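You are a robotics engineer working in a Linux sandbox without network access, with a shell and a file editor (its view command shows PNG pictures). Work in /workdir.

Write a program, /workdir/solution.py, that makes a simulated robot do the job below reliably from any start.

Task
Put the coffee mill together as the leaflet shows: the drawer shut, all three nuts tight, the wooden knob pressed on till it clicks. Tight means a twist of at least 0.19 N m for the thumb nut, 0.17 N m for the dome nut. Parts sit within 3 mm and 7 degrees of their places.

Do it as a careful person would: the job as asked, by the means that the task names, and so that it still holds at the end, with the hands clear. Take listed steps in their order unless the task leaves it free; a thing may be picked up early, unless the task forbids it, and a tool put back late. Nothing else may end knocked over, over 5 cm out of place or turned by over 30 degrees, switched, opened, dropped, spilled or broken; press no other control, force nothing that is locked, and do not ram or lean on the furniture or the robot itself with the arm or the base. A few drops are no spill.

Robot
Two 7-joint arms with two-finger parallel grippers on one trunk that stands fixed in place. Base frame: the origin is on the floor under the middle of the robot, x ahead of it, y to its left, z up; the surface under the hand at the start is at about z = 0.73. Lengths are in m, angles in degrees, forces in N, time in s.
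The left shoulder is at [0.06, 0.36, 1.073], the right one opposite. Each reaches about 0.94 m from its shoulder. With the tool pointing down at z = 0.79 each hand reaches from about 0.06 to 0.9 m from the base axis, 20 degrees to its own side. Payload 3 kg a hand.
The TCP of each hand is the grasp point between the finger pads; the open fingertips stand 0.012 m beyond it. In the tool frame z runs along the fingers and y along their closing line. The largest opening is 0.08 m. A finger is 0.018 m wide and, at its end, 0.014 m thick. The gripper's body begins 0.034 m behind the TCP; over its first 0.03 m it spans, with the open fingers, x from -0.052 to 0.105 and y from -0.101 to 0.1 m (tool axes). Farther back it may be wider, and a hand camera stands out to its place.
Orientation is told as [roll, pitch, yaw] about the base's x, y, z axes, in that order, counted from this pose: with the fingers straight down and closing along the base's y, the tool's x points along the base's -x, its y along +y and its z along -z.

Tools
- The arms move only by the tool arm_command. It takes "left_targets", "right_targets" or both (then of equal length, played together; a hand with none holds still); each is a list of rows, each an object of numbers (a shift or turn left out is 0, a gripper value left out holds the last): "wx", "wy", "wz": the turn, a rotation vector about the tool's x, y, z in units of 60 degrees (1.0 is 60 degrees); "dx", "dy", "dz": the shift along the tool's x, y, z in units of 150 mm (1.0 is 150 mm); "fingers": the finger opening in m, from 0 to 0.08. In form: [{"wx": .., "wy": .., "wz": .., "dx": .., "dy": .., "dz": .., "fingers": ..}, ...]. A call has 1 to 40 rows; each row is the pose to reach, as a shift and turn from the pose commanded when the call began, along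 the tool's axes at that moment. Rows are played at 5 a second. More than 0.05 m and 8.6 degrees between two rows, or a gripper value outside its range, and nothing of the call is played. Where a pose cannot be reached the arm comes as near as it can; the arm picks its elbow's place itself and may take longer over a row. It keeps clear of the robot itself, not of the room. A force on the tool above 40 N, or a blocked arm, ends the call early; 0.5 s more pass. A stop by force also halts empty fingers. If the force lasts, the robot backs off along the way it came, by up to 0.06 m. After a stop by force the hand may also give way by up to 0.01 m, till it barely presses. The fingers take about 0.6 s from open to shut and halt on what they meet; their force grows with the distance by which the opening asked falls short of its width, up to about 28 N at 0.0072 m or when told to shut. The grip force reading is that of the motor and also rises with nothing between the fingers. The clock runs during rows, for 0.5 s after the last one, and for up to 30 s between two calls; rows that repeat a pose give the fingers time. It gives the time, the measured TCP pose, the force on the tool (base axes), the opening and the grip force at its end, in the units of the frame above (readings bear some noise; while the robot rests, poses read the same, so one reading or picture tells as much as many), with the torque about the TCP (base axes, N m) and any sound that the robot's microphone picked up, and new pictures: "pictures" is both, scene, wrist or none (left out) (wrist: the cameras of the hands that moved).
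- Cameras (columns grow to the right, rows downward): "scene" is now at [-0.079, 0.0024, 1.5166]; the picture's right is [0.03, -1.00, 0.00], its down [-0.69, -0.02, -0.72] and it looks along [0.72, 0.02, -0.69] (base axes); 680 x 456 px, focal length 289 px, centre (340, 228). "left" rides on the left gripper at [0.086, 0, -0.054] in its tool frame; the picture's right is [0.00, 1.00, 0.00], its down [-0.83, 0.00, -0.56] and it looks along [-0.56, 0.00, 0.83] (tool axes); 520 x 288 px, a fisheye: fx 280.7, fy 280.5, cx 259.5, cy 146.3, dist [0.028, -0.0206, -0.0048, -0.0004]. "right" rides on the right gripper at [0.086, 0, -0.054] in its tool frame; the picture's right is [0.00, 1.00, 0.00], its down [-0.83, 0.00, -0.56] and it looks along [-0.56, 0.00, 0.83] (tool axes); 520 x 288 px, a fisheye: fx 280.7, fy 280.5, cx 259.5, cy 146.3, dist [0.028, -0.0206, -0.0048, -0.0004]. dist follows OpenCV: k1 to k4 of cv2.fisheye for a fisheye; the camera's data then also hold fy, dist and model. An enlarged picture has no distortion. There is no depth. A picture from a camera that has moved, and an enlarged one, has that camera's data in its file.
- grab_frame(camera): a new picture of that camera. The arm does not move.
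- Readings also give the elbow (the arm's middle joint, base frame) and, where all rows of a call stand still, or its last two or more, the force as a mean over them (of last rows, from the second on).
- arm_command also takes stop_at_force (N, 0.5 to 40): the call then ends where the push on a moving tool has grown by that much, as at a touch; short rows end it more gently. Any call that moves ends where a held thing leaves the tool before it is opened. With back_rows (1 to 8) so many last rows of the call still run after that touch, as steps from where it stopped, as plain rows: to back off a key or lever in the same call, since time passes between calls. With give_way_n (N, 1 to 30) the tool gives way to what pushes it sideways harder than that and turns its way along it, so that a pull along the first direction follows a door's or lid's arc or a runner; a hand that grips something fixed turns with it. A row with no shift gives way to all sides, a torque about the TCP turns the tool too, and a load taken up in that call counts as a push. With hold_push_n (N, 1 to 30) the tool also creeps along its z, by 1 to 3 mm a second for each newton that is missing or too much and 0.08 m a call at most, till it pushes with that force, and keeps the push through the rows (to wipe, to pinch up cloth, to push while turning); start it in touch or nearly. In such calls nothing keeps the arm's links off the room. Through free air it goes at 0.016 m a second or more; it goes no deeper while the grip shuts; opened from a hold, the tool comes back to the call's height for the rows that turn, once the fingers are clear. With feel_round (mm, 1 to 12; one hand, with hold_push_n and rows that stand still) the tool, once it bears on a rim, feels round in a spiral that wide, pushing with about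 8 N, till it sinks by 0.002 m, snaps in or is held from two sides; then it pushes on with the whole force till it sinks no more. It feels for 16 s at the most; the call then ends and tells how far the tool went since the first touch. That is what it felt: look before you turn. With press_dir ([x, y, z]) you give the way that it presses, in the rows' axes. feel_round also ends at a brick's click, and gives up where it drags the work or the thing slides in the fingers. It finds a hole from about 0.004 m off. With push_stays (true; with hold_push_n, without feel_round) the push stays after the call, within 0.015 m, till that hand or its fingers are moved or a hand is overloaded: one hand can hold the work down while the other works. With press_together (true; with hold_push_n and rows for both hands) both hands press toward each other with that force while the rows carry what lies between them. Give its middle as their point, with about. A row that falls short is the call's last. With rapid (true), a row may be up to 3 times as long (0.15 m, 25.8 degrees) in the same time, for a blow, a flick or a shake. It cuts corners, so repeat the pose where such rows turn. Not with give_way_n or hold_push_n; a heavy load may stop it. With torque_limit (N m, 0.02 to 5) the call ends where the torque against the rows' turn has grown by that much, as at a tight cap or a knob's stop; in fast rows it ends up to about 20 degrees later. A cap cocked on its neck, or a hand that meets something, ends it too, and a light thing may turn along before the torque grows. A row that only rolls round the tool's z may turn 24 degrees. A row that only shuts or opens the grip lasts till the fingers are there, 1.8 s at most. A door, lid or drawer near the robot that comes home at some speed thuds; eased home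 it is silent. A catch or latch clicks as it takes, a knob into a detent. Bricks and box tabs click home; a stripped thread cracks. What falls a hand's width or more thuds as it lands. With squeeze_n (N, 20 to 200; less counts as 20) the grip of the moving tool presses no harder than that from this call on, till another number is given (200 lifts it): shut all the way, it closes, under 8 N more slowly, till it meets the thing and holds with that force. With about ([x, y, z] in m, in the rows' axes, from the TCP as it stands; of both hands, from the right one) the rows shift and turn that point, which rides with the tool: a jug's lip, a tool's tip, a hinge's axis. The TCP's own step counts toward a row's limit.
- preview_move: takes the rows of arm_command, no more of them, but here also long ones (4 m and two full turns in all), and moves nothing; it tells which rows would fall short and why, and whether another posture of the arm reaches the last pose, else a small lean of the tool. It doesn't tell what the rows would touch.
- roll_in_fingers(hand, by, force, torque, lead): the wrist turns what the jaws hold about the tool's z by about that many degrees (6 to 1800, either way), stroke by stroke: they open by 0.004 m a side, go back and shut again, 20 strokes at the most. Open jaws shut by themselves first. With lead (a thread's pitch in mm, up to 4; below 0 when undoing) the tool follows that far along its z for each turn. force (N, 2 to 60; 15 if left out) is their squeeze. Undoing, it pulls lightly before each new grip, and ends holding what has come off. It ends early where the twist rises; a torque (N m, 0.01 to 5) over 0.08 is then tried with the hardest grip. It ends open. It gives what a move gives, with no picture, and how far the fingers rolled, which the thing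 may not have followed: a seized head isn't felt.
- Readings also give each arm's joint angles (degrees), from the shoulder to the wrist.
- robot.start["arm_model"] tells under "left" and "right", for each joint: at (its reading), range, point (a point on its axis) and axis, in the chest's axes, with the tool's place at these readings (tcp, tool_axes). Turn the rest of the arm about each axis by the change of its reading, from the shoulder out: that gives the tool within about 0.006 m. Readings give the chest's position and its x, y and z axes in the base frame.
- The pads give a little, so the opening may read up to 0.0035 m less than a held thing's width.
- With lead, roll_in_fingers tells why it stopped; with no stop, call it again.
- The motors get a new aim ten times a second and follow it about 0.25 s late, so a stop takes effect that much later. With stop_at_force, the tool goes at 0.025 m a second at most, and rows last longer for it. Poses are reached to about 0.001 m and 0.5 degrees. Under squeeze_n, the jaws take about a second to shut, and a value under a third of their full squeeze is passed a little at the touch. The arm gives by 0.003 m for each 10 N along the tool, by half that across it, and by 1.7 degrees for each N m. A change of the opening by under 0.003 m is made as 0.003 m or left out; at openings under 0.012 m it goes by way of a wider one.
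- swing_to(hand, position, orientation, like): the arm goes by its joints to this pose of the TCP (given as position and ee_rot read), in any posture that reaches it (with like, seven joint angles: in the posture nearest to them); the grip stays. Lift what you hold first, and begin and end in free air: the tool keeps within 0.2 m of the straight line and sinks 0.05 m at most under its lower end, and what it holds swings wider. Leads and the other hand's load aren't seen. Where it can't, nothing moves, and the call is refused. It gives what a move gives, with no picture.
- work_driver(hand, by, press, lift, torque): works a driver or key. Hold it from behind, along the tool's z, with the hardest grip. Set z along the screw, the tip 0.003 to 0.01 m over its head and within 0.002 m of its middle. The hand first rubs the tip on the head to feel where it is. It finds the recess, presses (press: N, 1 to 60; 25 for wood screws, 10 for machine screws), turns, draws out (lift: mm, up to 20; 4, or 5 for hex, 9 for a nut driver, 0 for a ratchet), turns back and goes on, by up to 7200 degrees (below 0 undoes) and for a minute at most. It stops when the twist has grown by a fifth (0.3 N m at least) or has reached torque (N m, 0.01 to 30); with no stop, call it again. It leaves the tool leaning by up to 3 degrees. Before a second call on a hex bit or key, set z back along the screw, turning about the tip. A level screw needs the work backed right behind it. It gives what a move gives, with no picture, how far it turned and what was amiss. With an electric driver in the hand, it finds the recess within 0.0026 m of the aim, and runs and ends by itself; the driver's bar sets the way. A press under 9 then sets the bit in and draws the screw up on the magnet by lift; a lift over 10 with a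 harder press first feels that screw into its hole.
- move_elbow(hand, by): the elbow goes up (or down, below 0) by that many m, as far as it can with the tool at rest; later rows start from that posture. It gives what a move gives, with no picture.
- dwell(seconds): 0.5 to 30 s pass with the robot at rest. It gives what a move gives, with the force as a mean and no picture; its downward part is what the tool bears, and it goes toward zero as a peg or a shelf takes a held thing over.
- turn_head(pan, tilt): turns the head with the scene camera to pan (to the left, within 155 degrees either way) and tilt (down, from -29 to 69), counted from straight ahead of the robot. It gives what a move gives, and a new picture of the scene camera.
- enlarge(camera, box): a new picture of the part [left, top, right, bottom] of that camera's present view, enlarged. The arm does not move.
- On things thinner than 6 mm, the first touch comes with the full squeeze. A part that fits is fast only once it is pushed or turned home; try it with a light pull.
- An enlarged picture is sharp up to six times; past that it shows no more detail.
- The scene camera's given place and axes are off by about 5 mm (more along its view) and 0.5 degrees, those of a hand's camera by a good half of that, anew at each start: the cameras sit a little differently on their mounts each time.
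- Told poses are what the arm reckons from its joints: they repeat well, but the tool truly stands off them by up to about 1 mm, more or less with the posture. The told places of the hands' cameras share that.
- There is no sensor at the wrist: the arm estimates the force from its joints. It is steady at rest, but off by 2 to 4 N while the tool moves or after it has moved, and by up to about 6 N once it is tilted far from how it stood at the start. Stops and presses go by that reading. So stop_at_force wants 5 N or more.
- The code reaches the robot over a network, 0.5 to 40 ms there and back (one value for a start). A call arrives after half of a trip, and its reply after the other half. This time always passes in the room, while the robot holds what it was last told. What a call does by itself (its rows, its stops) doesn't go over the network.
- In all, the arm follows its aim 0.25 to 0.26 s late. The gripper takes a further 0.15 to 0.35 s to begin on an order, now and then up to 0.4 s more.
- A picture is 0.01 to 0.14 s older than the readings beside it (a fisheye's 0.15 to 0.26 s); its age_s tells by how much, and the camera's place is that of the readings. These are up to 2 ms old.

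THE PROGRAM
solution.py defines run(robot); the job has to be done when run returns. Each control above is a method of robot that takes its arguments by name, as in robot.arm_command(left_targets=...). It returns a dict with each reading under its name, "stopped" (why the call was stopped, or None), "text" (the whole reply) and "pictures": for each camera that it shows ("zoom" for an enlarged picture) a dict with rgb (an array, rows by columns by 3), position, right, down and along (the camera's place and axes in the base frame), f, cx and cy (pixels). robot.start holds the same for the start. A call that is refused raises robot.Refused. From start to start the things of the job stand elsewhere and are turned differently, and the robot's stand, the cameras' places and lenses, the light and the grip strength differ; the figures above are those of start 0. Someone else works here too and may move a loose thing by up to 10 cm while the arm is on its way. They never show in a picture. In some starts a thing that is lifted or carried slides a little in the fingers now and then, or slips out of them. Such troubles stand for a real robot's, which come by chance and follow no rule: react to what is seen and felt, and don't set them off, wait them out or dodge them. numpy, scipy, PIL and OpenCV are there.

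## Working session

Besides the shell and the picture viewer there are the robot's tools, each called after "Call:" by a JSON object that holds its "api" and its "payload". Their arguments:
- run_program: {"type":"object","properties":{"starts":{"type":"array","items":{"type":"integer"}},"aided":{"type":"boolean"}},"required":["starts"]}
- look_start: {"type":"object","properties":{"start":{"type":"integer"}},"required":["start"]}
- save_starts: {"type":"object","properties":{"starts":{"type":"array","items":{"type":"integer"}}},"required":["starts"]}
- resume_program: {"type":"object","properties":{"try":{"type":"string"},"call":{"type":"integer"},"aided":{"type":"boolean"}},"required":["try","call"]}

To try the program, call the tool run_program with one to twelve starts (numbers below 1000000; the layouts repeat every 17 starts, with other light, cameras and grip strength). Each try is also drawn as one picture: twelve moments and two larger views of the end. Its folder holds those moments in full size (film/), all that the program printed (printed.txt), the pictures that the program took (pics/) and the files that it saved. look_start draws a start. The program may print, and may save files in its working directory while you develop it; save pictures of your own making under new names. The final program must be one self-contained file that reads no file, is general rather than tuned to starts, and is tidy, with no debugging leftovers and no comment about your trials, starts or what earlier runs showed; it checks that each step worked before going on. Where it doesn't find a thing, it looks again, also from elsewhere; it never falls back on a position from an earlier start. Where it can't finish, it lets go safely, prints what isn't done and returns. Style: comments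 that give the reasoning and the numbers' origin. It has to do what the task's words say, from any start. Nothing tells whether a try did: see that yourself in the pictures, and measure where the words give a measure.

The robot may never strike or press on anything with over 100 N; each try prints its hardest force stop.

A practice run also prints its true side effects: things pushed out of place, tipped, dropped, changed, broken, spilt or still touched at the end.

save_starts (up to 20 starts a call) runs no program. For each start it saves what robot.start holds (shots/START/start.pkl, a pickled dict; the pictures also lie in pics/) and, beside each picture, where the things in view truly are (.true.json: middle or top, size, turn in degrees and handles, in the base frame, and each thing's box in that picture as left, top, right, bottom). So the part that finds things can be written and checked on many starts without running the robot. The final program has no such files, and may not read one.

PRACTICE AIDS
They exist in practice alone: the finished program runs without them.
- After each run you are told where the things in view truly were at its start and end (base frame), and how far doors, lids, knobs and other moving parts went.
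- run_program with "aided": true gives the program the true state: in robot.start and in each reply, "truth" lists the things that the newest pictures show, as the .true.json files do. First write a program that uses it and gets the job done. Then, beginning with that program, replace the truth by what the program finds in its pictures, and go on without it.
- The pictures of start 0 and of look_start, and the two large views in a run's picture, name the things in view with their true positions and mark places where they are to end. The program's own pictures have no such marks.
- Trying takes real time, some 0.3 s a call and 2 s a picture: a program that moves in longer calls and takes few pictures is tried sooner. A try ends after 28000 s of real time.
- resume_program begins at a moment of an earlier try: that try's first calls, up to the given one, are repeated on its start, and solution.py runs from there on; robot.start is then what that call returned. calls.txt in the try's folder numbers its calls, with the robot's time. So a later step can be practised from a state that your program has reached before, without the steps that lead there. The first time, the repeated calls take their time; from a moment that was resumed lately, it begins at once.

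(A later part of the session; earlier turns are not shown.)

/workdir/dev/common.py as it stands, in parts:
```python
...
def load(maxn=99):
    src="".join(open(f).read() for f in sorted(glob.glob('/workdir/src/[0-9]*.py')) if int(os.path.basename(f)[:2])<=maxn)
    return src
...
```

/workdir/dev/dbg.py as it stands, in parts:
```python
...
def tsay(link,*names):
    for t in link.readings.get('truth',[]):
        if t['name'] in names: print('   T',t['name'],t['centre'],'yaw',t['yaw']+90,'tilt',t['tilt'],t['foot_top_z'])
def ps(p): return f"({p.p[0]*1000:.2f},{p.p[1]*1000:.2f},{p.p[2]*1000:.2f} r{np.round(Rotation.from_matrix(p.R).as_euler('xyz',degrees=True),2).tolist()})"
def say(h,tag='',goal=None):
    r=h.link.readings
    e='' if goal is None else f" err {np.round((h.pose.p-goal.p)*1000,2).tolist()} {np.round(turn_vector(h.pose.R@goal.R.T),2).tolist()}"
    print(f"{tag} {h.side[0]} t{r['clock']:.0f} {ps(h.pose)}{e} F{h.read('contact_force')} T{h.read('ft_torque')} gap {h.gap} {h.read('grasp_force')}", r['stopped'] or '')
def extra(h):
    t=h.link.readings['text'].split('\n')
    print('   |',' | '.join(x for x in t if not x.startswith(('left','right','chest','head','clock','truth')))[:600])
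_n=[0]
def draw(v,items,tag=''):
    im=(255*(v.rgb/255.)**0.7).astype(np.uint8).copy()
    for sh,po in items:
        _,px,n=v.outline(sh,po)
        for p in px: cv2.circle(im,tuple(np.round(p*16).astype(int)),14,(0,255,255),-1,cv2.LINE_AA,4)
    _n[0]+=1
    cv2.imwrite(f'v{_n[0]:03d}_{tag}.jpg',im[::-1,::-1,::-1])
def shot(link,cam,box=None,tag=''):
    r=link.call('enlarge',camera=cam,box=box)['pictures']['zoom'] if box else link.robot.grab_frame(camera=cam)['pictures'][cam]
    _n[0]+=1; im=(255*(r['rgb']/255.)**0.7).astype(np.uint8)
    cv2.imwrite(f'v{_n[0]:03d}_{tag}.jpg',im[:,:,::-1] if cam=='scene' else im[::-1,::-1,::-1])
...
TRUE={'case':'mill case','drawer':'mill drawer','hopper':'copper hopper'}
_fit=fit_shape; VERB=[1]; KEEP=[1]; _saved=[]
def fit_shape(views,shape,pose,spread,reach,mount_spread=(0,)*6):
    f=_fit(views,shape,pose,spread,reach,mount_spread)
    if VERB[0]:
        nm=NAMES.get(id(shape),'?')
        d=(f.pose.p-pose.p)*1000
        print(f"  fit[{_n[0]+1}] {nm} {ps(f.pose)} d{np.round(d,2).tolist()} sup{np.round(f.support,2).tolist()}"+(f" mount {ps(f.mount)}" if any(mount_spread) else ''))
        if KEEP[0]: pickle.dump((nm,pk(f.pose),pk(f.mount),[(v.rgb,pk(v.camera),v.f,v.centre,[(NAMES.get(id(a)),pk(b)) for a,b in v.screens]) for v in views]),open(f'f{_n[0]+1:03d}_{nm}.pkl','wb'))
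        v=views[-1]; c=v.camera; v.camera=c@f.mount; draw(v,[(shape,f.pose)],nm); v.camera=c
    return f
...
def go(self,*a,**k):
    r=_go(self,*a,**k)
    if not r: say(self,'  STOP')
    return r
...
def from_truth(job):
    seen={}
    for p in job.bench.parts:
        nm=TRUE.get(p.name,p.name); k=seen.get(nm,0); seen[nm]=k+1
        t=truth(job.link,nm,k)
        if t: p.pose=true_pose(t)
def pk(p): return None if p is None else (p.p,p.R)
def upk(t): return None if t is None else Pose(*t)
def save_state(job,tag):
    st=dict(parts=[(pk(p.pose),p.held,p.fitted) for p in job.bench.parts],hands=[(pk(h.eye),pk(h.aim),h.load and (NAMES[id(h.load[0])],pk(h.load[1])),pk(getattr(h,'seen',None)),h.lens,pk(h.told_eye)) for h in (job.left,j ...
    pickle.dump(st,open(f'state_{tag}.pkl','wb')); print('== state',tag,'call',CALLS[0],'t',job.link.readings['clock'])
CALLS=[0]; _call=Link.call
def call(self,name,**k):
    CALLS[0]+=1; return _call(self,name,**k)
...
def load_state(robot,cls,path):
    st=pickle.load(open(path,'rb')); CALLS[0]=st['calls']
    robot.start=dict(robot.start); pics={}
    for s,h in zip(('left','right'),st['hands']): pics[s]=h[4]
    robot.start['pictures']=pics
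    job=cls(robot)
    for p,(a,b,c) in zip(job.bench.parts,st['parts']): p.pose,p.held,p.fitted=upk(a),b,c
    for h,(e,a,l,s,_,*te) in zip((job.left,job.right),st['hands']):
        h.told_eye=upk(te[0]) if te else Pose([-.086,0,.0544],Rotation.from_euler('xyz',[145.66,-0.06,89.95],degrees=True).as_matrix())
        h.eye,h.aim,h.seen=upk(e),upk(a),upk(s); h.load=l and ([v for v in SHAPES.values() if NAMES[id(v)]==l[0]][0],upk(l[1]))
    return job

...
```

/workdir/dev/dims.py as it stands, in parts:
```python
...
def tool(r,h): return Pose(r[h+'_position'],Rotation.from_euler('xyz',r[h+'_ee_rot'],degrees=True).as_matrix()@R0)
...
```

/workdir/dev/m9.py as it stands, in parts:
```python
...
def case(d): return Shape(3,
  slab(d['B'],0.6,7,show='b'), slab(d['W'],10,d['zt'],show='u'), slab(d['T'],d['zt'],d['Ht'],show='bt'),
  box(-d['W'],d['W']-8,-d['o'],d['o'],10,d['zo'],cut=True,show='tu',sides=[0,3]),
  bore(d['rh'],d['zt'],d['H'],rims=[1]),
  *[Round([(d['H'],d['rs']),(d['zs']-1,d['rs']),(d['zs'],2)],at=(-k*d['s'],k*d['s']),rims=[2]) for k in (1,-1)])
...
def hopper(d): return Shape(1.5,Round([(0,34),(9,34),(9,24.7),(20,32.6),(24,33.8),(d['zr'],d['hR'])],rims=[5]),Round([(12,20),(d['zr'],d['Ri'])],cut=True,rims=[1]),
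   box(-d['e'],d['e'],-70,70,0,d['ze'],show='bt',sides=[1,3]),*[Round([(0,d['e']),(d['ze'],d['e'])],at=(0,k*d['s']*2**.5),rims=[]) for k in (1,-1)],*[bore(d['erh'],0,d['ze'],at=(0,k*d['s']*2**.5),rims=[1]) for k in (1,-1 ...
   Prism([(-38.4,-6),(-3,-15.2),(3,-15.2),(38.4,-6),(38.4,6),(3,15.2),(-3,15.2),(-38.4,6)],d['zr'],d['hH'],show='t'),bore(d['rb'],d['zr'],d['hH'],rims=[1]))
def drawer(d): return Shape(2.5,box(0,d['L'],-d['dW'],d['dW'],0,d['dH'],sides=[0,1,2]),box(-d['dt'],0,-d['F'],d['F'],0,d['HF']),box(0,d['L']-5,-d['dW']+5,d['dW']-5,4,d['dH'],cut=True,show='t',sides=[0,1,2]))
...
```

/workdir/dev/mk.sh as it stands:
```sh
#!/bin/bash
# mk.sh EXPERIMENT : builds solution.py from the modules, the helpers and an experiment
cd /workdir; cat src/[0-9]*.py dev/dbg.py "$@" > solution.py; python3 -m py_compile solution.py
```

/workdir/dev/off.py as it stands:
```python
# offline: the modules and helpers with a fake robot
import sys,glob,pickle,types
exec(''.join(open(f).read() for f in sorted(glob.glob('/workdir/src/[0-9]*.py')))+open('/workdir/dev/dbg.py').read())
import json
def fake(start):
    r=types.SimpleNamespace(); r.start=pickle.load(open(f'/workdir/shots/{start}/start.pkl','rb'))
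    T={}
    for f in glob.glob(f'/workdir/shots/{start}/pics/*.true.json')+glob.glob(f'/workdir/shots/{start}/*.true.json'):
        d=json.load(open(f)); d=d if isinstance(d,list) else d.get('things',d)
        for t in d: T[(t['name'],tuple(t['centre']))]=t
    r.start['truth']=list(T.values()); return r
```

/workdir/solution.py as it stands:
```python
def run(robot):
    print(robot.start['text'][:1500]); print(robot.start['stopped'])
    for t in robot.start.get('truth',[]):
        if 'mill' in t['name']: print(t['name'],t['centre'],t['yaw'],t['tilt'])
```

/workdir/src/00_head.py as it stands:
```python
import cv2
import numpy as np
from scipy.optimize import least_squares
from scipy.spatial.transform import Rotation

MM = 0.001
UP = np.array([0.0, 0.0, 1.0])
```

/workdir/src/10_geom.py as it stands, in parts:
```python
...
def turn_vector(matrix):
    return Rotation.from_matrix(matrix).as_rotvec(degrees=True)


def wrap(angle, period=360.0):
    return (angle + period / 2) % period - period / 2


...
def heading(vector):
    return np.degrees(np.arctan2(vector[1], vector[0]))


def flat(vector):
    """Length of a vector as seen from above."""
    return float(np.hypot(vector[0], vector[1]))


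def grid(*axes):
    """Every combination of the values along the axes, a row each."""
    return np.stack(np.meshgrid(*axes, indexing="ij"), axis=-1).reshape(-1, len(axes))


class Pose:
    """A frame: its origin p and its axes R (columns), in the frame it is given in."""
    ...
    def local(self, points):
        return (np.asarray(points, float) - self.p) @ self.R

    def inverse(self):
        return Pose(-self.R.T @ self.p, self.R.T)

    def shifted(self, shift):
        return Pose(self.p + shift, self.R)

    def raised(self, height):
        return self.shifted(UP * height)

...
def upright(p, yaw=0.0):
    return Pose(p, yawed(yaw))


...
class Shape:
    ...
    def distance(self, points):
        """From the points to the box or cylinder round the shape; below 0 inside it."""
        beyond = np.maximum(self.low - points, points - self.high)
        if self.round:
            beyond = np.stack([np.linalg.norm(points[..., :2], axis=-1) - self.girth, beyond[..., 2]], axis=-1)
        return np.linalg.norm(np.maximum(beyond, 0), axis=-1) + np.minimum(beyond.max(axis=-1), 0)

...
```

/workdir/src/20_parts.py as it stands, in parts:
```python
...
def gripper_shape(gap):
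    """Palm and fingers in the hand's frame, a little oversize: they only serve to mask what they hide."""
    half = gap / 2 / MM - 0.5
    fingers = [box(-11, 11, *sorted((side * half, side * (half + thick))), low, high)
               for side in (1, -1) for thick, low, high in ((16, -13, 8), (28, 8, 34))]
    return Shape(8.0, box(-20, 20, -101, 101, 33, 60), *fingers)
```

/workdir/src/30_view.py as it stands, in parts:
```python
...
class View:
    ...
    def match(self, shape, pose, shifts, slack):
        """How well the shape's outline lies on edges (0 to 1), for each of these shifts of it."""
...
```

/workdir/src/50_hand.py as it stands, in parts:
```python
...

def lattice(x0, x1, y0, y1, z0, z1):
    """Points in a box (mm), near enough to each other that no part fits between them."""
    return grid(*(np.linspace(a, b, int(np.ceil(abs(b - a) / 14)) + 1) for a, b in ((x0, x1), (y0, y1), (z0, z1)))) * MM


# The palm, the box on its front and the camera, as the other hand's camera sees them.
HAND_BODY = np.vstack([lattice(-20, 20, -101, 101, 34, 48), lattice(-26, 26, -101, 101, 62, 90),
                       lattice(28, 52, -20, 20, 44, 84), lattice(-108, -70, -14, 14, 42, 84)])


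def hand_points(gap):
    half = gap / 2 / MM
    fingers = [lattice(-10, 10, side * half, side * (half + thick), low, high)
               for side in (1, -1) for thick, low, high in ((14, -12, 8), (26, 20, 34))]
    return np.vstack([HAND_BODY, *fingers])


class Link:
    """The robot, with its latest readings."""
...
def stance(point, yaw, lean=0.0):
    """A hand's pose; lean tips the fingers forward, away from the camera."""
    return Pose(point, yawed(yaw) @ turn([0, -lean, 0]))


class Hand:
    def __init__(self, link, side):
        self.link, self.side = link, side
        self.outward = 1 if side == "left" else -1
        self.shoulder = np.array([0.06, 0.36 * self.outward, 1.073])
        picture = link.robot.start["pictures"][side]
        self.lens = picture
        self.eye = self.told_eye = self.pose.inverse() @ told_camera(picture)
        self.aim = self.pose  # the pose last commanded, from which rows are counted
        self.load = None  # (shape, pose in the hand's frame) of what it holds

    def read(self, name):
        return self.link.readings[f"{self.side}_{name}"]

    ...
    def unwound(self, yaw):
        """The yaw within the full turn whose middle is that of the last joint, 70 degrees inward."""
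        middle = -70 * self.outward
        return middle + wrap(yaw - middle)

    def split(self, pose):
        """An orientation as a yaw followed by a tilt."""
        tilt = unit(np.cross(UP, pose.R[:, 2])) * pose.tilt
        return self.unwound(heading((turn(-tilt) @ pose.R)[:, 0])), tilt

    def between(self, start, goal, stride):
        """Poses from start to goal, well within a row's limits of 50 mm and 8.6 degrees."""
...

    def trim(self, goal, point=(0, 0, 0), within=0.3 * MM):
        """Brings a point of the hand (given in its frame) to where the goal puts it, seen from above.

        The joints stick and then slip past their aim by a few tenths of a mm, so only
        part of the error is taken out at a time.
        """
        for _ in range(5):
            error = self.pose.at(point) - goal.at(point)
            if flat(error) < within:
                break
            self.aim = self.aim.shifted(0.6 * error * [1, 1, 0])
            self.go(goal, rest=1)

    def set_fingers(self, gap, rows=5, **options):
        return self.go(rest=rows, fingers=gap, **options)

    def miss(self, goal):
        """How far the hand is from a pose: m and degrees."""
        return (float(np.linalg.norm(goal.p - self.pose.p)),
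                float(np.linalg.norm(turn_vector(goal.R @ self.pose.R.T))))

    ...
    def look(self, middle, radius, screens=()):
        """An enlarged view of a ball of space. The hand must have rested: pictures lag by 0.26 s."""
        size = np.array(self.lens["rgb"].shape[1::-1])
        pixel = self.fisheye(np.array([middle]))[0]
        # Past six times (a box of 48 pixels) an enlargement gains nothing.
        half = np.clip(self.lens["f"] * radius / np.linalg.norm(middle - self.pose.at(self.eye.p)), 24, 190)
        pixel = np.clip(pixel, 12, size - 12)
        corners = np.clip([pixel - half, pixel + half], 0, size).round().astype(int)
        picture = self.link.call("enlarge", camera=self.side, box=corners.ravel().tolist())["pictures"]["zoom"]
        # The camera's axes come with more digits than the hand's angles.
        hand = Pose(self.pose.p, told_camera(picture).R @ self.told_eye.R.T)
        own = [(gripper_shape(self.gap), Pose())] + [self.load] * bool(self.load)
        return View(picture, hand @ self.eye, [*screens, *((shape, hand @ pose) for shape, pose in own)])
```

```bash
cd /workdir; cp -r src /tmp/src_old; python3 - <<'E'
import re
p='src/00_head.py'; s=open(p).read().replace("from scipy.optimize import least_squares\n",""); open(p,'w').write(s)
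p='src/50_hand.py'; s=open(p).read()
s=s.replace('''def lattice(x0, x1, y0, y1, z0, z1):
    """Points in a box (mm), near enough to each other that no part fits between them."""
    return grid(*(np.linspace(a, b, int(np.ceil(abs(b - a) / 14)) + 1) for a, b in ((x0, x1), (y0, y1), (z0, z1)))) * MM


# The palm, the box on its front and the camera, as the other hand's camera sees them.
HAND_BODY = np.vstack([lattice(-20, 20, -101, 101, 34, 48), lattice(-26, 26, -101, 101, 62, 90),
                       lattice(28, 52, -20, 20, 44, 84), lattice(-108, -70, -14, 14, 42, 84)])
''','''class Trouble(Exception):
    """Something did not go as planned."""


class Astray(Trouble):
    """A part is not where it was believed to be."""

    def __init__(self, part):
        super().__init__(f"the {part.name} was not where it should be")
        self.part = part


def lattice(x0, x1, y0, y1, z0, z1, step=14):
    """Points in a box (mm), near enough to each other that no part fits between them."""
    spans = (x0, x1), (y0, y1), (z0, z1)
    return grid(*(np.linspace(a, b, int(np.ceil(abs(b - a) / step)) + 1) for a, b in spans)) * MM


# The palm, the box on its front, the camera and the wrist, as the other hand's camera sees them.
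HAND_BODY = np.vstack([lattice(-20, 20, -101, 101, 34, 34), lattice(-26, 26, -101, 101, 62, 90, 26),
                       lattice(28, 52, -20, 20, 44, 84, 20), lattice(-108, -70, -14, 14, 42, 84, 21),
                       lattice(-48, 48, -48, 48, 110, 210, 32)])
''')
s=s.replace("        self.load = None  # (shape, pose in the hand's frame) of what it holds\n","        self.part = self.held = None  # what it holds, and that part's pose in the hand's frame\n")
s=s.replace('''                self.aim = self.pose
            if reply["stopped"]:
''','''                self.aim = self.pose
            if self.part and self.gap < 1.5 * MM:  # the jaws have shut on nothing
                raise Astray(self.unload())
            if reply["stopped"]:
''')
s=s.replace('''    def trim(self''','''    def unload(self):
        part, self.part = self.part, None
        part.pose, part.held = self.pose @ self.held, False
        return part

    def trim(self''')
s=s.replace("[(gripper_shape(self.gap), Pose())] + [self.load] * bool(self.load)","[(gripper_shape(self.gap), Pose())] + ([(self.part.shape, self.held)] if self.part else [])")
open(p,'w').write(s)
E
cat > src/60_bench.py <<'E'


# ------------------------------------------------------------------ the bench

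TABLE = 0.73
TABLE_FRONT = 0.53  # x of its edge
# An upright hand reaches 0.80 m from under its shoulder; what counts is the wrist, 0.19 m up the tool.
REACH, WRIST = 0.775, 0.19


class Part:
    """grip: the TCP's place in its frame (mm); width: between the pads there (mm); spare: added to open them.

    across: the yaws in its frame at which a hand can take it (None if any).
    leans: those of the hand that fits it.
    """

    def __init__(self, name, shape, grip, width, spare=16, across=None, leans=(0,)):
        self.name, self.shape, self.across, self.leans = name, shape, across, leans
        self.grip, self.width, self.opening = np.array(grip) * MM, width * MM, (width + spare) * MM
        self.pose = None
        self.held = self.fitted = False

    @property
    def middle(self):
        return self.pose.at(self.shape.middle)

    @property
    def top(self):
        return float(self.pose.at(self.shape.hull)[:, 2].max())


def reaches(hand, pose):
    wrist = pose.at(UP * WRIST)
    # The wall at the table's right end stops the forearm if the wrist goes past y = -0.45.
    return (flat(wrist - hand.shoulder) < REACH and wrist[1] > -0.45
            and abs(wrap(hand.split(pose)[0] + 70 * hand.outward)) <= 150)


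class Bench:
    """Where the parts are, and how much room they leave."""

    def __init__(self):
        # The fingertips end 12 mm under the TCP: 1.5 mm over the table, or 1 mm over a shoulder.
        # The case is taken between its bore and its right side, the drawer by its left wall.
        self.case = Part("case", CASE, (0, -44.5, 89), 49, 11, across=[0], leans=(0, 15, 25))
        self.drawer = Part("drawer", DRAWER, (28, 51.85, 36), 5, across=[0], leans=(15,))
        self.ring_burr = Part("ring burr", RING_BURR, (0, 0, 29.5), 53.7)
        self.cone_burr = Part("cone burr", CONE_BURR, (0, 0, 88), 10)
        # The spindle comes up 42 mm over the hopper's grip: only a leaning palm lets it pass.
        self.hopper = Part("hopper", HOPPER, (0, 0, 50), 30.4, 6, across=[0, 180], leans=(-36,))
        self.thumb_nuts = [Part("thumb nut", THUMB_NUT, (0, 0, 23), 24.8) for _ in STUDS]
        self.bush = Part("brass bush", BUSH, (0, 0, 19), 22)
        self.setting_ring = Part("setting ring", SETTING_RING, (0, 0, 13.5), 34)
        self.collar = Part("steel collar", COLLAR, (0, 0, 13.5), 18)
        self.crank = Part("crank", CRANK, (0, -22, 13.5), 17.6, across=[90, 270], leans=(0,))
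        self.dome_nut = Part("dome nut", DOME_NUT, (0, 0, 19), 24.4)
        self.knob = Part("wooden knob", KNOB, (0, 0, 30), 28.2)
        self.parts = [self.case, self.drawer, self.ring_burr, self.cone_burr, self.hopper, *self.thumb_nuts,
                      self.bush, self.setting_ring, self.collar, self.crank, self.dome_nut, self.knob]

    def standing(self, skip=()):
        return [part for part in self.parts if part.pose and not part.held and part not in skip]

    def screens(self, skip=()):
        return [(part.shape, part.pose) for part in self.standing(skip)]

    def shift(self, part, pose):
        """Gives a part a new pose; with the case goes all that is fitted to it."""
        if part is self.case:
            for other in self.standing([part]):
                if other.fitted:
                    other.pose = pose @ part.pose.inverse() @ other.pose
        part.pose = pose

    def room(self, points, skip=()):
        """The least distance from the points to a part (0.1 m if it is more)."""
        low, high, room = points.min(axis=0), points.max(axis=0), 0.1
        for part in self.standing(skip):
            if np.linalg.norm(part.middle - np.clip(part.middle, low, high)) < part.shape.radius + room:
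                room = min(room, float(part.shape.distance(part.pose.local(points)).min()))
        return room

    def hand_room(self, hand, poses, gap, skip=()):
        """The least room round a hand and its load at these poses."""
        points = hand_points(gap)
        if hand.part:
            points = np.vstack([points, hand.held.at(hand.part.shape.hull)])
        over_table = min(pose.at(HAND_BODY)[:, 2].min() for pose in poses) - TABLE
        return min(over_table, self.room(np.vstack([pose.at(points) for pose in poses]), skip))

    def grips(self, hand, part, leans, pose=None):
        """The hand's poses on a part (if it stood at `pose`), the best first."""
        pose, found = pose or part.pose, []
        radial = heading(pose.p - hand.shoulder)
        yaws = radial + np.arange(0, 360, 15) if part.across is None else pose.yaw + np.array(part.across)
        points = hand_points(part.opening)
        for lean, yaw in grid(leans, yaws):
            grip = stance(pose.at(part.grip), yaw, lean)
            # Leaning, a corner of the fingertip hangs lower than its end did.
            grip = grip.raised(max(0, TABLE + 1.5 * MM - grip.at(points)[:, 2].min()))
            if reaches(hand, grip):
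                room = self.room(np.vstack([grip.raised(up).at(points) for up in (0, 30 * MM)]), [part])
                strain = abs(wrap(yaw + 25 * hand.outward)) * 0.02 * MM + abs(lean) * 0.1 * MM
                found.append((min(room, 15 * MM) - strain, room, grip))
        return [grip for _, room, grip in sorted(found, key=lambda row: -row[0]) if room > 5 * MM]

    def travel(self, hand, goal, rest=0, fingers=None):
        """Up, across and down, no higher than it takes to pass 15 mm clear of everything."""
        gap = max(hand.gap, fingers or 0)
        for level in max(hand.aim.p[2], goal.p[2]) + np.arange(0, 0.25, 0.015):
            start, end = (pose.raised(level - pose.p[2]) for pose in (hand.aim, goal))
            if self.hand_room(hand, [start, *hand.between(start, end, 20 * MM)], gap) > 15 * MM:
                break
        if start.p[2] > hand.aim.p[2] + MM and not hand.go(start):
            raise Trouble("a hand met something on its way up")
        if not hand.go(end, goal, rest=rest, fingers=fingers) or hand.miss(goal)[0] > 6 * MM:
            raise Trouble("a hand did not get where it was sent")

    def park(self, hand):
        home = stance([0.48, 0.33 * hand.outward, 1.0], 0)
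        if hand.miss(home)[0] > 0.01:
            self.travel(hand, home)
E
cat > src/70_handling.py <<'E'


# ------------------------------------------------------- measuring and taking

LOOK_REST = 4  # rows at rest before a picture: the arm lags by 0.26 s, and so does the camera
SURE = 0.6  # share of a part's edges that must show for it to count as found
MOUNT_SPREAD = (3, 3, 4, 0.4, 0.4, 0.4)


class Handler:
    def __init__(self, robot):
        self.link = Link(robot)
        self.hands = self.left, self.right = Hand(self.link, "left"), Hand(self.link, "right")
        self.bench = Bench()

    def use(self, hand):
        """Gets the other hand out of this one's way."""
        self.bench.park(self.left if hand is self.right else self.right)

    def sight(self, hand, part, margin=6 * MM, focus=None):
        """A view of a part, or of the ball (middle, radius) of it that matters."""
        middle, radius = focus or (part.middle, part.shape.radius)
        return hand.look(middle, radius + margin, self.bench.screens([part]))

    def hover(self, hand, point, least):
        """The lowest level, from `least` up, at which the hand can turn right round over a point."""
        for level in least + np.arange(0, 0.2, 0.005):
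            poses = [stance([*point[:2], level], yaw) for yaw in range(0, 360, 20)]
            if self.bench.hand_room(hand, poses, hand.gap) > 16 * MM:
                break
        return level

    def both_sides(self, hand, point, least, yaw):
        """Two stations over a point, half a turn apart, where the camera's errors cancel; the last at yaw."""
        level, yaw, middle = self.hover(hand, point, least), hand.unwound(yaw), -70 * hand.outward
        other = np.clip(yaw - 180 * np.sign(yaw - middle + 0.1), middle - 145, middle + 145)
        return [stance([*point[:2], level], angle) for angle in (other, yaw)]

    def calibrate(self, hand, part):
        """Finds how the camera sits on its mount, from views of one part from all round, near and far."""
        views = []
        level = self.hover(hand, part.middle, part.top + 25 * MM)
        for yaw, back, aside, up in ((-60, 0, 0, 0), (30, 25, 30, 0), (120, 0, 0, 0), (200, 25, -30, 0), (70, 30, 0, 80)):
            turned = stance([*part.middle[:2], level + up * MM], -yaw * hand.outward)
            self.bench.travel(hand, turned @ Pose([back * MM, aside * MM, 0]), rest=LOOK_REST)
            views.append(self.sight(hand, part, 12 * MM))
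        spread = (8, 8, 0, 0.1, 0.1, 0 if part.shape.round else 3)
        fit = fit_shape(views, part.shape, part.pose, spread, 6, MOUNT_SPREAD)
        if min(fit.support) < SURE:
            raise Astray(part)
        self.bench.shift(part, upright(fit.pose.p, fit.pose.yaw))
        hand.eye = hand.eye @ fit.mount

    def measure(self, hand, part, stations, fingers=None, reach=4, focus=None):
        """Fits a part that stands level to views from these stations."""
        views = []
        for station in stations:
            self.bench.travel(hand, station, rest=LOOK_REST, fingers=fingers)
            views.append(self.sight(hand, part, focus=focus))
        spread = (reach, reach, 0.5, 0, 0, 0 if part.shape in TURNED else reach)
        fit = fit_shape(views, part.shape, part.pose, spread, reach)
        if min(fit.support) < SURE:
            raise Astray(part)
        self.bench.shift(part, fit.pose)

    def check_load(self, hand):
        """Looks how the held part sits in the fingers. Tells whether it has slid."""
        part, held = hand.part, hand.held
        shape = part.shape
        view = hand.look((hand.pose @ held).at(shape.middle), shape.radius + 8 * MM, self.bench.screens())
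        view.camera, view.screens = hand.eye, [(other, hand.pose.inverse() @ pose) for other, pose in view.screens]
        spread = (1, 1, 1, 1, 2, 0 if shape in TURNED else 2)
        fits = [fit_shape([view], shape, held, spread, 1.5)]
        # Between flat pads a part can slide in x and z, and swing about the closing line.
        shifts = grid(np.arange(-10, 11), [0], np.arange(-14, 5)) * MM
        starts = []
        for pitch in np.arange(-15, 16, 3 if shape.radius < 30 * MM else 1.5):
            swung = held.swung([0, pitch, 0], np.zeros(3))
            scores = view.match(shape, swung, shifts, 0.5 * MM)
            starts.append((scores.max(), swung.shifted(shifts[scores.argmax()])))
        for _, start in sorted(starts, key=lambda row: -row[0])[:2]:
            fits.append(fit_shape([view], shape, start, spread, 1.5))
        fit = max(fits, key=lambda fit: fit.support[0] + 0.05 * (fit is fits[0]))
        if fit.support[0] < SURE:
            raise Trouble(f"the {part.name} hangs askew in the fingers")
        # One picture is good to about 0.6 mm along its line of sight; within that the grip knows better.
        slid = np.linalg.norm(fit.pose.at(shape.hull) - held.at(shape.hull), axis=1).max() > 0.8 * MM
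        if slid:
            hand.held = fit.pose
        return slid

    def take(self, hand, part, grip):
        """Measures a part, grips it and lifts it 15 mm."""
        self.use(hand)
        if grip.tilt < 1 and part.across is None:
            stations = self.both_sides(hand, part.middle, part.top + 30 * MM, grip.yaw)
        else:
            stations = [grip.raised(part.top + 70 * MM - grip.p[2])]
        on_part = part.pose.inverse() @ grip
        self.measure(hand, part, stations, part.opening)
        grip = part.pose @ on_part
        # A last look from just above, in case someone has moved it meanwhile.
        self.bench.travel(hand, grip.raised(part.top + 20 * MM - grip.p[2]), rest=LOOK_REST)
        last = fit_shape([self.sight(hand, part)], part.shape, part.pose, (2, 2, 1, 0, 0, 0), 2)
        if last.support[0] < SURE or flat(last.pose.p - part.pose.p) > 2 * MM:
            raise Astray(part)
        if hand.go(grip, stride=5 * MM, stop_at_force=8):
            hand.trim(grip)
            hand.set_fingers(0.0, 6)
        if abs(hand.gap - part.width) > 4 * MM:
            hand.set_fingers(part.opening, 4)
            raise Astray(part)
        held = hand.pose.inverse() @ part.pose
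        part.held, hand.part = True, part
        hand.held = held.shifted([0, -held.at(part.grip)[1], 0])  # the jaws draw it to their middle
        hand.go(grip.raised(15 * MM), stride=8 * MM)

    def let_go(self, hand, rise=40 * MM):
        part = hand.unload()
        hand.set_fingers(part.opening, 4)
        hand.go(hand.aim.raised(rise), stride=15 * MM, rest=LOOK_REST)

    def lower(self, hand, seat, entry, point=(0, 0, 0)):
        """Sets the held part down at `seat`; it begins to go in `entry` above it.

        Tells how far it stayed above the seat.
        """
        def goal():
            return seat @ hand.held.inverse()

        self.bench.travel(hand, goal().raised(entry + 8 * MM), rest=LOOK_REST)
        self.check_load(hand)
        hand.go(goal().raised(entry + 2 * MM), stride=4 * MM)
        hand.trim(goal().raised(entry + 2 * MM), hand.held.at(point))
        hand.go(goal().raised(-1.5 * MM), stride=3 * MM, stop_at_force=6)
        return (hand.pose @ hand.held).p[2] - seat.p[2]

    def set_down(self, hand, pose):
        part = hand.part
        self.lower(hand, pose, 0)
        self.let_go(hand)
        part.pose = upright([*part.pose.p[:2], TABLE], part.pose.yaw)
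E
python3 - <<'E'
p='/workdir/dev/dbg.py'; s=open(p).read()
a=s.index('def save_state'); b=s.index('CALLS=[0]')
s=s[:a]+'''def save_state(job,tag):
    P=job.bench.parts
    st=dict(parts=[(pk(p.pose),p.held,p.fitted) for p in P],hands=[(pk(h.eye),pk(h.aim),P.index(h.part) if h.part else None,pk(h.held),h.lens,pk(h.told_eye)) for h in job.hands],calls=CALLS[0])
    pickle.dump(st,open(f'state_{tag}.pkl','wb')); print('== state',tag,'call',CALLS[0],'t',job.link.readings['clock'])
'''+s[b:]
a=s.index('    for h,(e,a,l,s,_,*te)')
s=s[:a]+'''    for h,(e,a,l,s,_,te) in zip(job.hands,st['hands']):
        h.told_eye,h.eye,h.aim,h.held=upk(te),upk(e),upk(a),upk(s); h.part=None if l is None else job.bench.parts[l]
    return job

_inh=Handler.check_load
def check_load(self,h):
    was=h.held; VERB[0]=0; LAST.clear()
    try: return _inh(self,h)
    finally:
        VERB[0]=1; f,v,sh=max(LAST,key=lambda r:r[0].support[0]+0.05*(r is LAST[0]))
        print(f'  load[{_n[0]+1}]',h.part.name,ps(was),'seen d',np.round((f.pose.p-was.p)*1000,2).tolist(),np.round(turn_vector(f.pose.R@was.R.T),2).tolist(),np.round([r[0].support[0] for r in LAST],2).tolist(),'SLID' if h.held is not was else '','gap',h.gap)
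        draw(v,[(sh,f.pose)],'held')
Handler.check_load=check_load
def attempt(f):
    import traceback
    try: f()
    except Exception: print(traceback.format_exc()[-700:])
'''
s=s.replace("    f=_fit(views,shape,pose,spread,reach,mount_spread)\n","    f=_fit(views,shape,pose,spread,reach,mount_spread); LAST.append((f,views[-1],shape)); del LAST[:-5]\n").replace("_saved=[]","LAST=[]")
open(p,'w').write(s)
E
cat > dev/x7.py <<'E'
def fetch(J,h,p):
    J.take(h,p,J.bench.grips(h,p,p.leans)[0]); say(h,'took '+p.name)
def seat(J,z,yaw=0,at=(0,0)): return J.bench.case.pose@upright([at[0]*MM,at[1]*MM,z*MM],yaw)
def turned(h,point,yaw): return upright(point,yaw+h.held.yaw)
def check(J,h,p,spread=(1,1,1.5,0,0,0)):
    v=J.sight(h,p); f=fit_shape([v],p.shape,p.pose,spread,2); print('   in case frame',ps(J.bench.case.pose.inverse()@f.pose)); p.fitted=True; return f
def part1(J):
    B=J.bench; L,R=J.hands; link=J.link
    B.park(L); J.calibrate(R,B.ring_burr)
    fetch(J,R,B.case); J.set_down(R,upright([.64,.045,TABLE],-5)); tsay(link,'mill case')
    J.calibrate(R,B.case); J.use(L); J.calibrate(L,B.case)
    fetch(J,L,B.drawer)
    def at(x,y,yaw=0,up=0): return seat(J,12.5+up,yaw,(x,y))@Pose([-.1141,-.05435,0])@L.held.inverse()
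    J.measure(L,B.case,[at(54,54,0,130),at(4,54,0,110)])
    B.travel(L,at(-90,52,-4),rest=4); J.check_load(L)
    L.go(at(-69,52,-4),stride=8*MM,rest=1)
    for a in ((-60.8,52,-4),(-60.3,56.2,-4),(-58,56,-.5),(-46,54.35)):
        L.go(at(*a),stride=3*MM,stop_at_force=8); say(L,str(a),at(*a))
    L.go(rest=4)
    v=L.look(B.case.pose.at([-.065,0,.05]),.09); fit_shape([v],CASE,B.case.pose,(2,2,.5,0,0,1),2.5)
    L.go(at(4,54.35),stride=5*MM,stop_at_force=8)
    L.go(at(4,54.35,0,-2.5)); p=L.unload(); L.set_fingers(p.opening,4); L.go(L.aim@Pose([0,0,.04])); tsay(link,'mill case','mill drawer')
    C=B.case.pose; push=lambda x:C@stance([x*MM,0,38*MM],0,25)
    L.go(push(-160).raised(.04),push(-160),fingers=0.0,rest=2)
    L.go(push(-102),stride=5*MM,stop_at_force=8); tsay(link,'mill case','mill drawer')
    L.go(push(-130),push(-130).raised(.09),rest=4,fingers=0.08); B.drawer.pose=seat(J,10,0,(-65,0)); B.drawer.fitted=True
    J.measure(L,B.case,[L.aim]); check(J,L,B.drawer,(3,1,1,0,0,1))
    save_state(J,'drawer')
    fetch(J,R,B.ring_burr); J.measure(R,B.case,J.both_sides(R,B.case.pose.p,TABLE+.15,30))
    print(J.lower(R,turned(R,seat(J,69).p,30),.017)); J.let_go(R); check(J,R,B.ring_burr)
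    fetch(J,R,B.cone_burr); J.measure(R,B.case,J.both_sides(R,B.case.pose.p,TABLE+.15,30))
    s=turned(R,seat(J,63).p,30); s=upright(s.p,s.yaw+wrap(B.case.pose.yaw-s.yaw,90))
    print(J.lower(R,s,.008)); J.let_go(R); check(J,R,B.cone_burr,(1,1,2,1,1,5)); tsay(link,'mill case','ring burr','cone burr')
    save_state(J,'cone')
def part2(J):
    B=J.bench; L,R=J.hands; link=J.link
    fetch(J,L,B.hopper); L.go(rest=3); J.check_load(L)
    a=[a for a in (45,225) if reaches(L,seat(J,85,a)@L.held.inverse())]; print(a); a=a[0]
    g=(seat(J,85,a)@L.held.inverse()).raised(.11); C=B.case.pose
    J.measure(L,B.case,[g.shifted(g.R[:,1]*.09),g.shifted(-g.R[:,1]*.09),g])
    print(J.lower(L,seat(J,85,a),.092)); say(L,'hopper'); tsay(link,'mill case','copper hopper','cone burr'); shot(link,'left',None,'hop')
    J.let_go(L,.07); tsay(link,'mill case','copper hopper','cone burr'); B.hopper.pose=check(J,L,B.hopper,(2,2,2,0,0,2)).pose
    save_state(J,'hopper')
    nut=B.thumb_nuts[0]
    fetch(J,L,nut)
    stud=lambda:seat(J,101,0,STUDS['near']).p; fw=B.case.pose.yaw-45
    J.measure(L,B.case,J.both_sides(L,stud(),TABLE+.15,fw+45),focus=(stud(),.04),reach=2)
    print(J.lower(L,turned(L,stud()-UP*.011,fw+45),.011)); say(L,'on stud'); tsay(link,'thumb nut')
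    save_state(J,'nut_on')
    for by in (90,180,360):
        link.call('roll_in_fingers',hand='left',by=by,force=15,lead=1.0); say(L,f'roll {by}'); extra(L); tsay(link,'thumb nut','mill case')
    shot(link,'left',None,'nut')
def run(robot):
    J=Handler(robot); from_truth(J)
    attempt(lambda:(part1(J),part2(J)))
E
dev/mk.sh dev/x7.py; cat > /tmp/a.py <<'E'
exec(open('/workdir/dev/off.py').read())
r=fake(0); J=Handler(r); from_truth(J); B=J.bench; L,R=J.hands
print([ps(g) for g in B.grips(R,B.case,B.case.leans)])
B.case.pose=upright([.64,.045,TABLE],-5); print(B.room(B.case.pose.at(CASE.hull),[B.case]))
print(len(B.grips(L,B.drawer,(15,))),len(B.grips(R,B.ring_burr,(0,))))
B.cone_burr.pose=B.case.pose.raised(.063); print(len(B.grips(L,B.hopper,(-36,))), len(HAND_BODY))
for p in B.parts: print(p.name,[len(B.grips(h,p,p.leans)) for h in J.hands])
E
python3 /tmp/a.py
```

```text
['(762.80,-80.65,819.00 r[0.0, 0.0, -27.0])', '(762.80,-80.65,819.00 r[-0.0, -15.0, -27.0])', '(762.80,-80.65,819.00 r[0.0, -25.0, -27.0])']
0.003824576021438035
1 0
1 279
case [0, 0]
drawer [1, 0]
ring burr [0, 0]
cone burr [20, 20]
hopper [1, 0]
thumb nut [20, 0]
thumb nut [20, 0]
brass bush [8, 11]
setting ring [0, 14]
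steel collar [0, 20]
crank [0, 1]
dome nut [0, 20]
wooden knob [0, 0]
```

```bash
cd /workdir; cat > /tmp/a.py <<'E'
exec(open('/workdir/dev/off.py').read())
for s in range(17):
    r=fake(s); J=Handler(r); from_truth(J); B=J.bench; L,R=J.hands
    out=[]
    for p in B.parts:
        if p.pose is None: out.append(p.name+' unseen'); continue
        g=p.pose.at(p.grip); d=min(flat(g-h.shoulder) for h in J.hands)
        if d>0.765: out.append(f"{p.name} {d:.3f}")
    print(s,out)
am=r.start['arm_model']['right']; P=np.array(am['point']); print(P, np.linalg.norm(P[3]-P[1]),np.linalg.norm(P[4]-P[3]),np.linalg.norm(P[6]-P[5]),np.linalg.norm(am['tcp']-P[6]),np.linalg.norm(P[4]-P[1]),am['at'],am['range'])
E
python3 /tmp/a.py; grep -l preview dev/*.py; grep -h -i -B1 -A6 "preview" runs/00[2-6]*/solution.py | head -40
```

```text
0 ['hopper 0.782', 'wooden knob 0.888']
1 ['dome nut 0.852', 'wooden knob 0.823']
2 ['case 0.824', 'hopper 0.767']
3 ['hopper 0.775', 'wooden knob 0.848']
4 ['case 0.776', 'hopper 0.799']
5 ['hopper 0.785', 'crank 0.766', 'wooden knob 0.841']
6 ['hopper 0.835', 'crank 0.776']
7 ['brass bush 0.778', 'dome nut 0.793', 'wooden knob 0.824']
8 ['hopper 0.771', 'dome nut 0.793', 'wooden knob 0.856']
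9 ['hopper 0.786', 'wooden knob 0.832']
10 ['case 0.804', 'hopper 0.797']
11 ['case 0.768', 'hopper 0.782', 'dome nut 0.799', 'wooden knob 0.795']
12 ['case 0.772', 'brass bush 0.794', 'crank 0.862']
13 ['hopper 0.821', 'wooden knob 0.853']
14 ['hopper 0.765', 'dome nut 0.788', 'wooden knob 0.835']
15 ['case 0.796', 'hopper 0.787', 'wooden knob 0.857']
16 ['case 0.773', 'hopper 0.809', 'dome nut 0.788', 'wooden knob 0.804']
[[ 0.06   -0.36    0.    ]
 [ 0.06   -0.36    0.    ]
 [-0.0464 -0.3605  0.2976]
 [ 0.031  -0.3534  0.3252]
 [ 0.3847 -0.329   0.1563]
 [ 0.3847 -0.329   0.1563]
 [ 0.4726 -0.3236  0.0492]] 0.3265571925406023 0.3927165135310712 0.13865778016397062 0.1 0.36169155367522754 [0.27, -19.67, 4.71, 147.23, 2.0, 52.4, 3.44] [[-164.0, 164.0], [-99.0, 99.0], [-164.0, 164.0], [6.0, 174.0], [-164.0, 164.0], [-33.0, 179.0], [-209.0, 119.0]]
dev/e3.py
    for tgt in ([0.783,-0.041,0.85],[0.80,-0.041,0.85],[0.83,-0.041,0.85],[0.783,-0.041,0.96]):
        r=robot.preview_move(right_targets=[b.row(h,tgt,down(0))]); print(tgt, r["text"], [k for k in r if k!="text"])
    b.move(h,[0.652,-0.1,0.98],say=True)
    b.move(h,[0.6523,-0.1003,0.98],say=True)
    b.move(h,[0.6523,-0.1003,0.98],down(60),say=True); print(b.last["right_joint angles"])
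    b.move(h,[0.6523,-0.1003,0.98],down(-60),say=True); print(b.last["right_joint angles"])
    b.move(h,[0.783,-0.041,0.87],down(0,-15),f=0.0,hold=3,say=True); print(b.last["right_joint angles"])
    b.frame(h)
```

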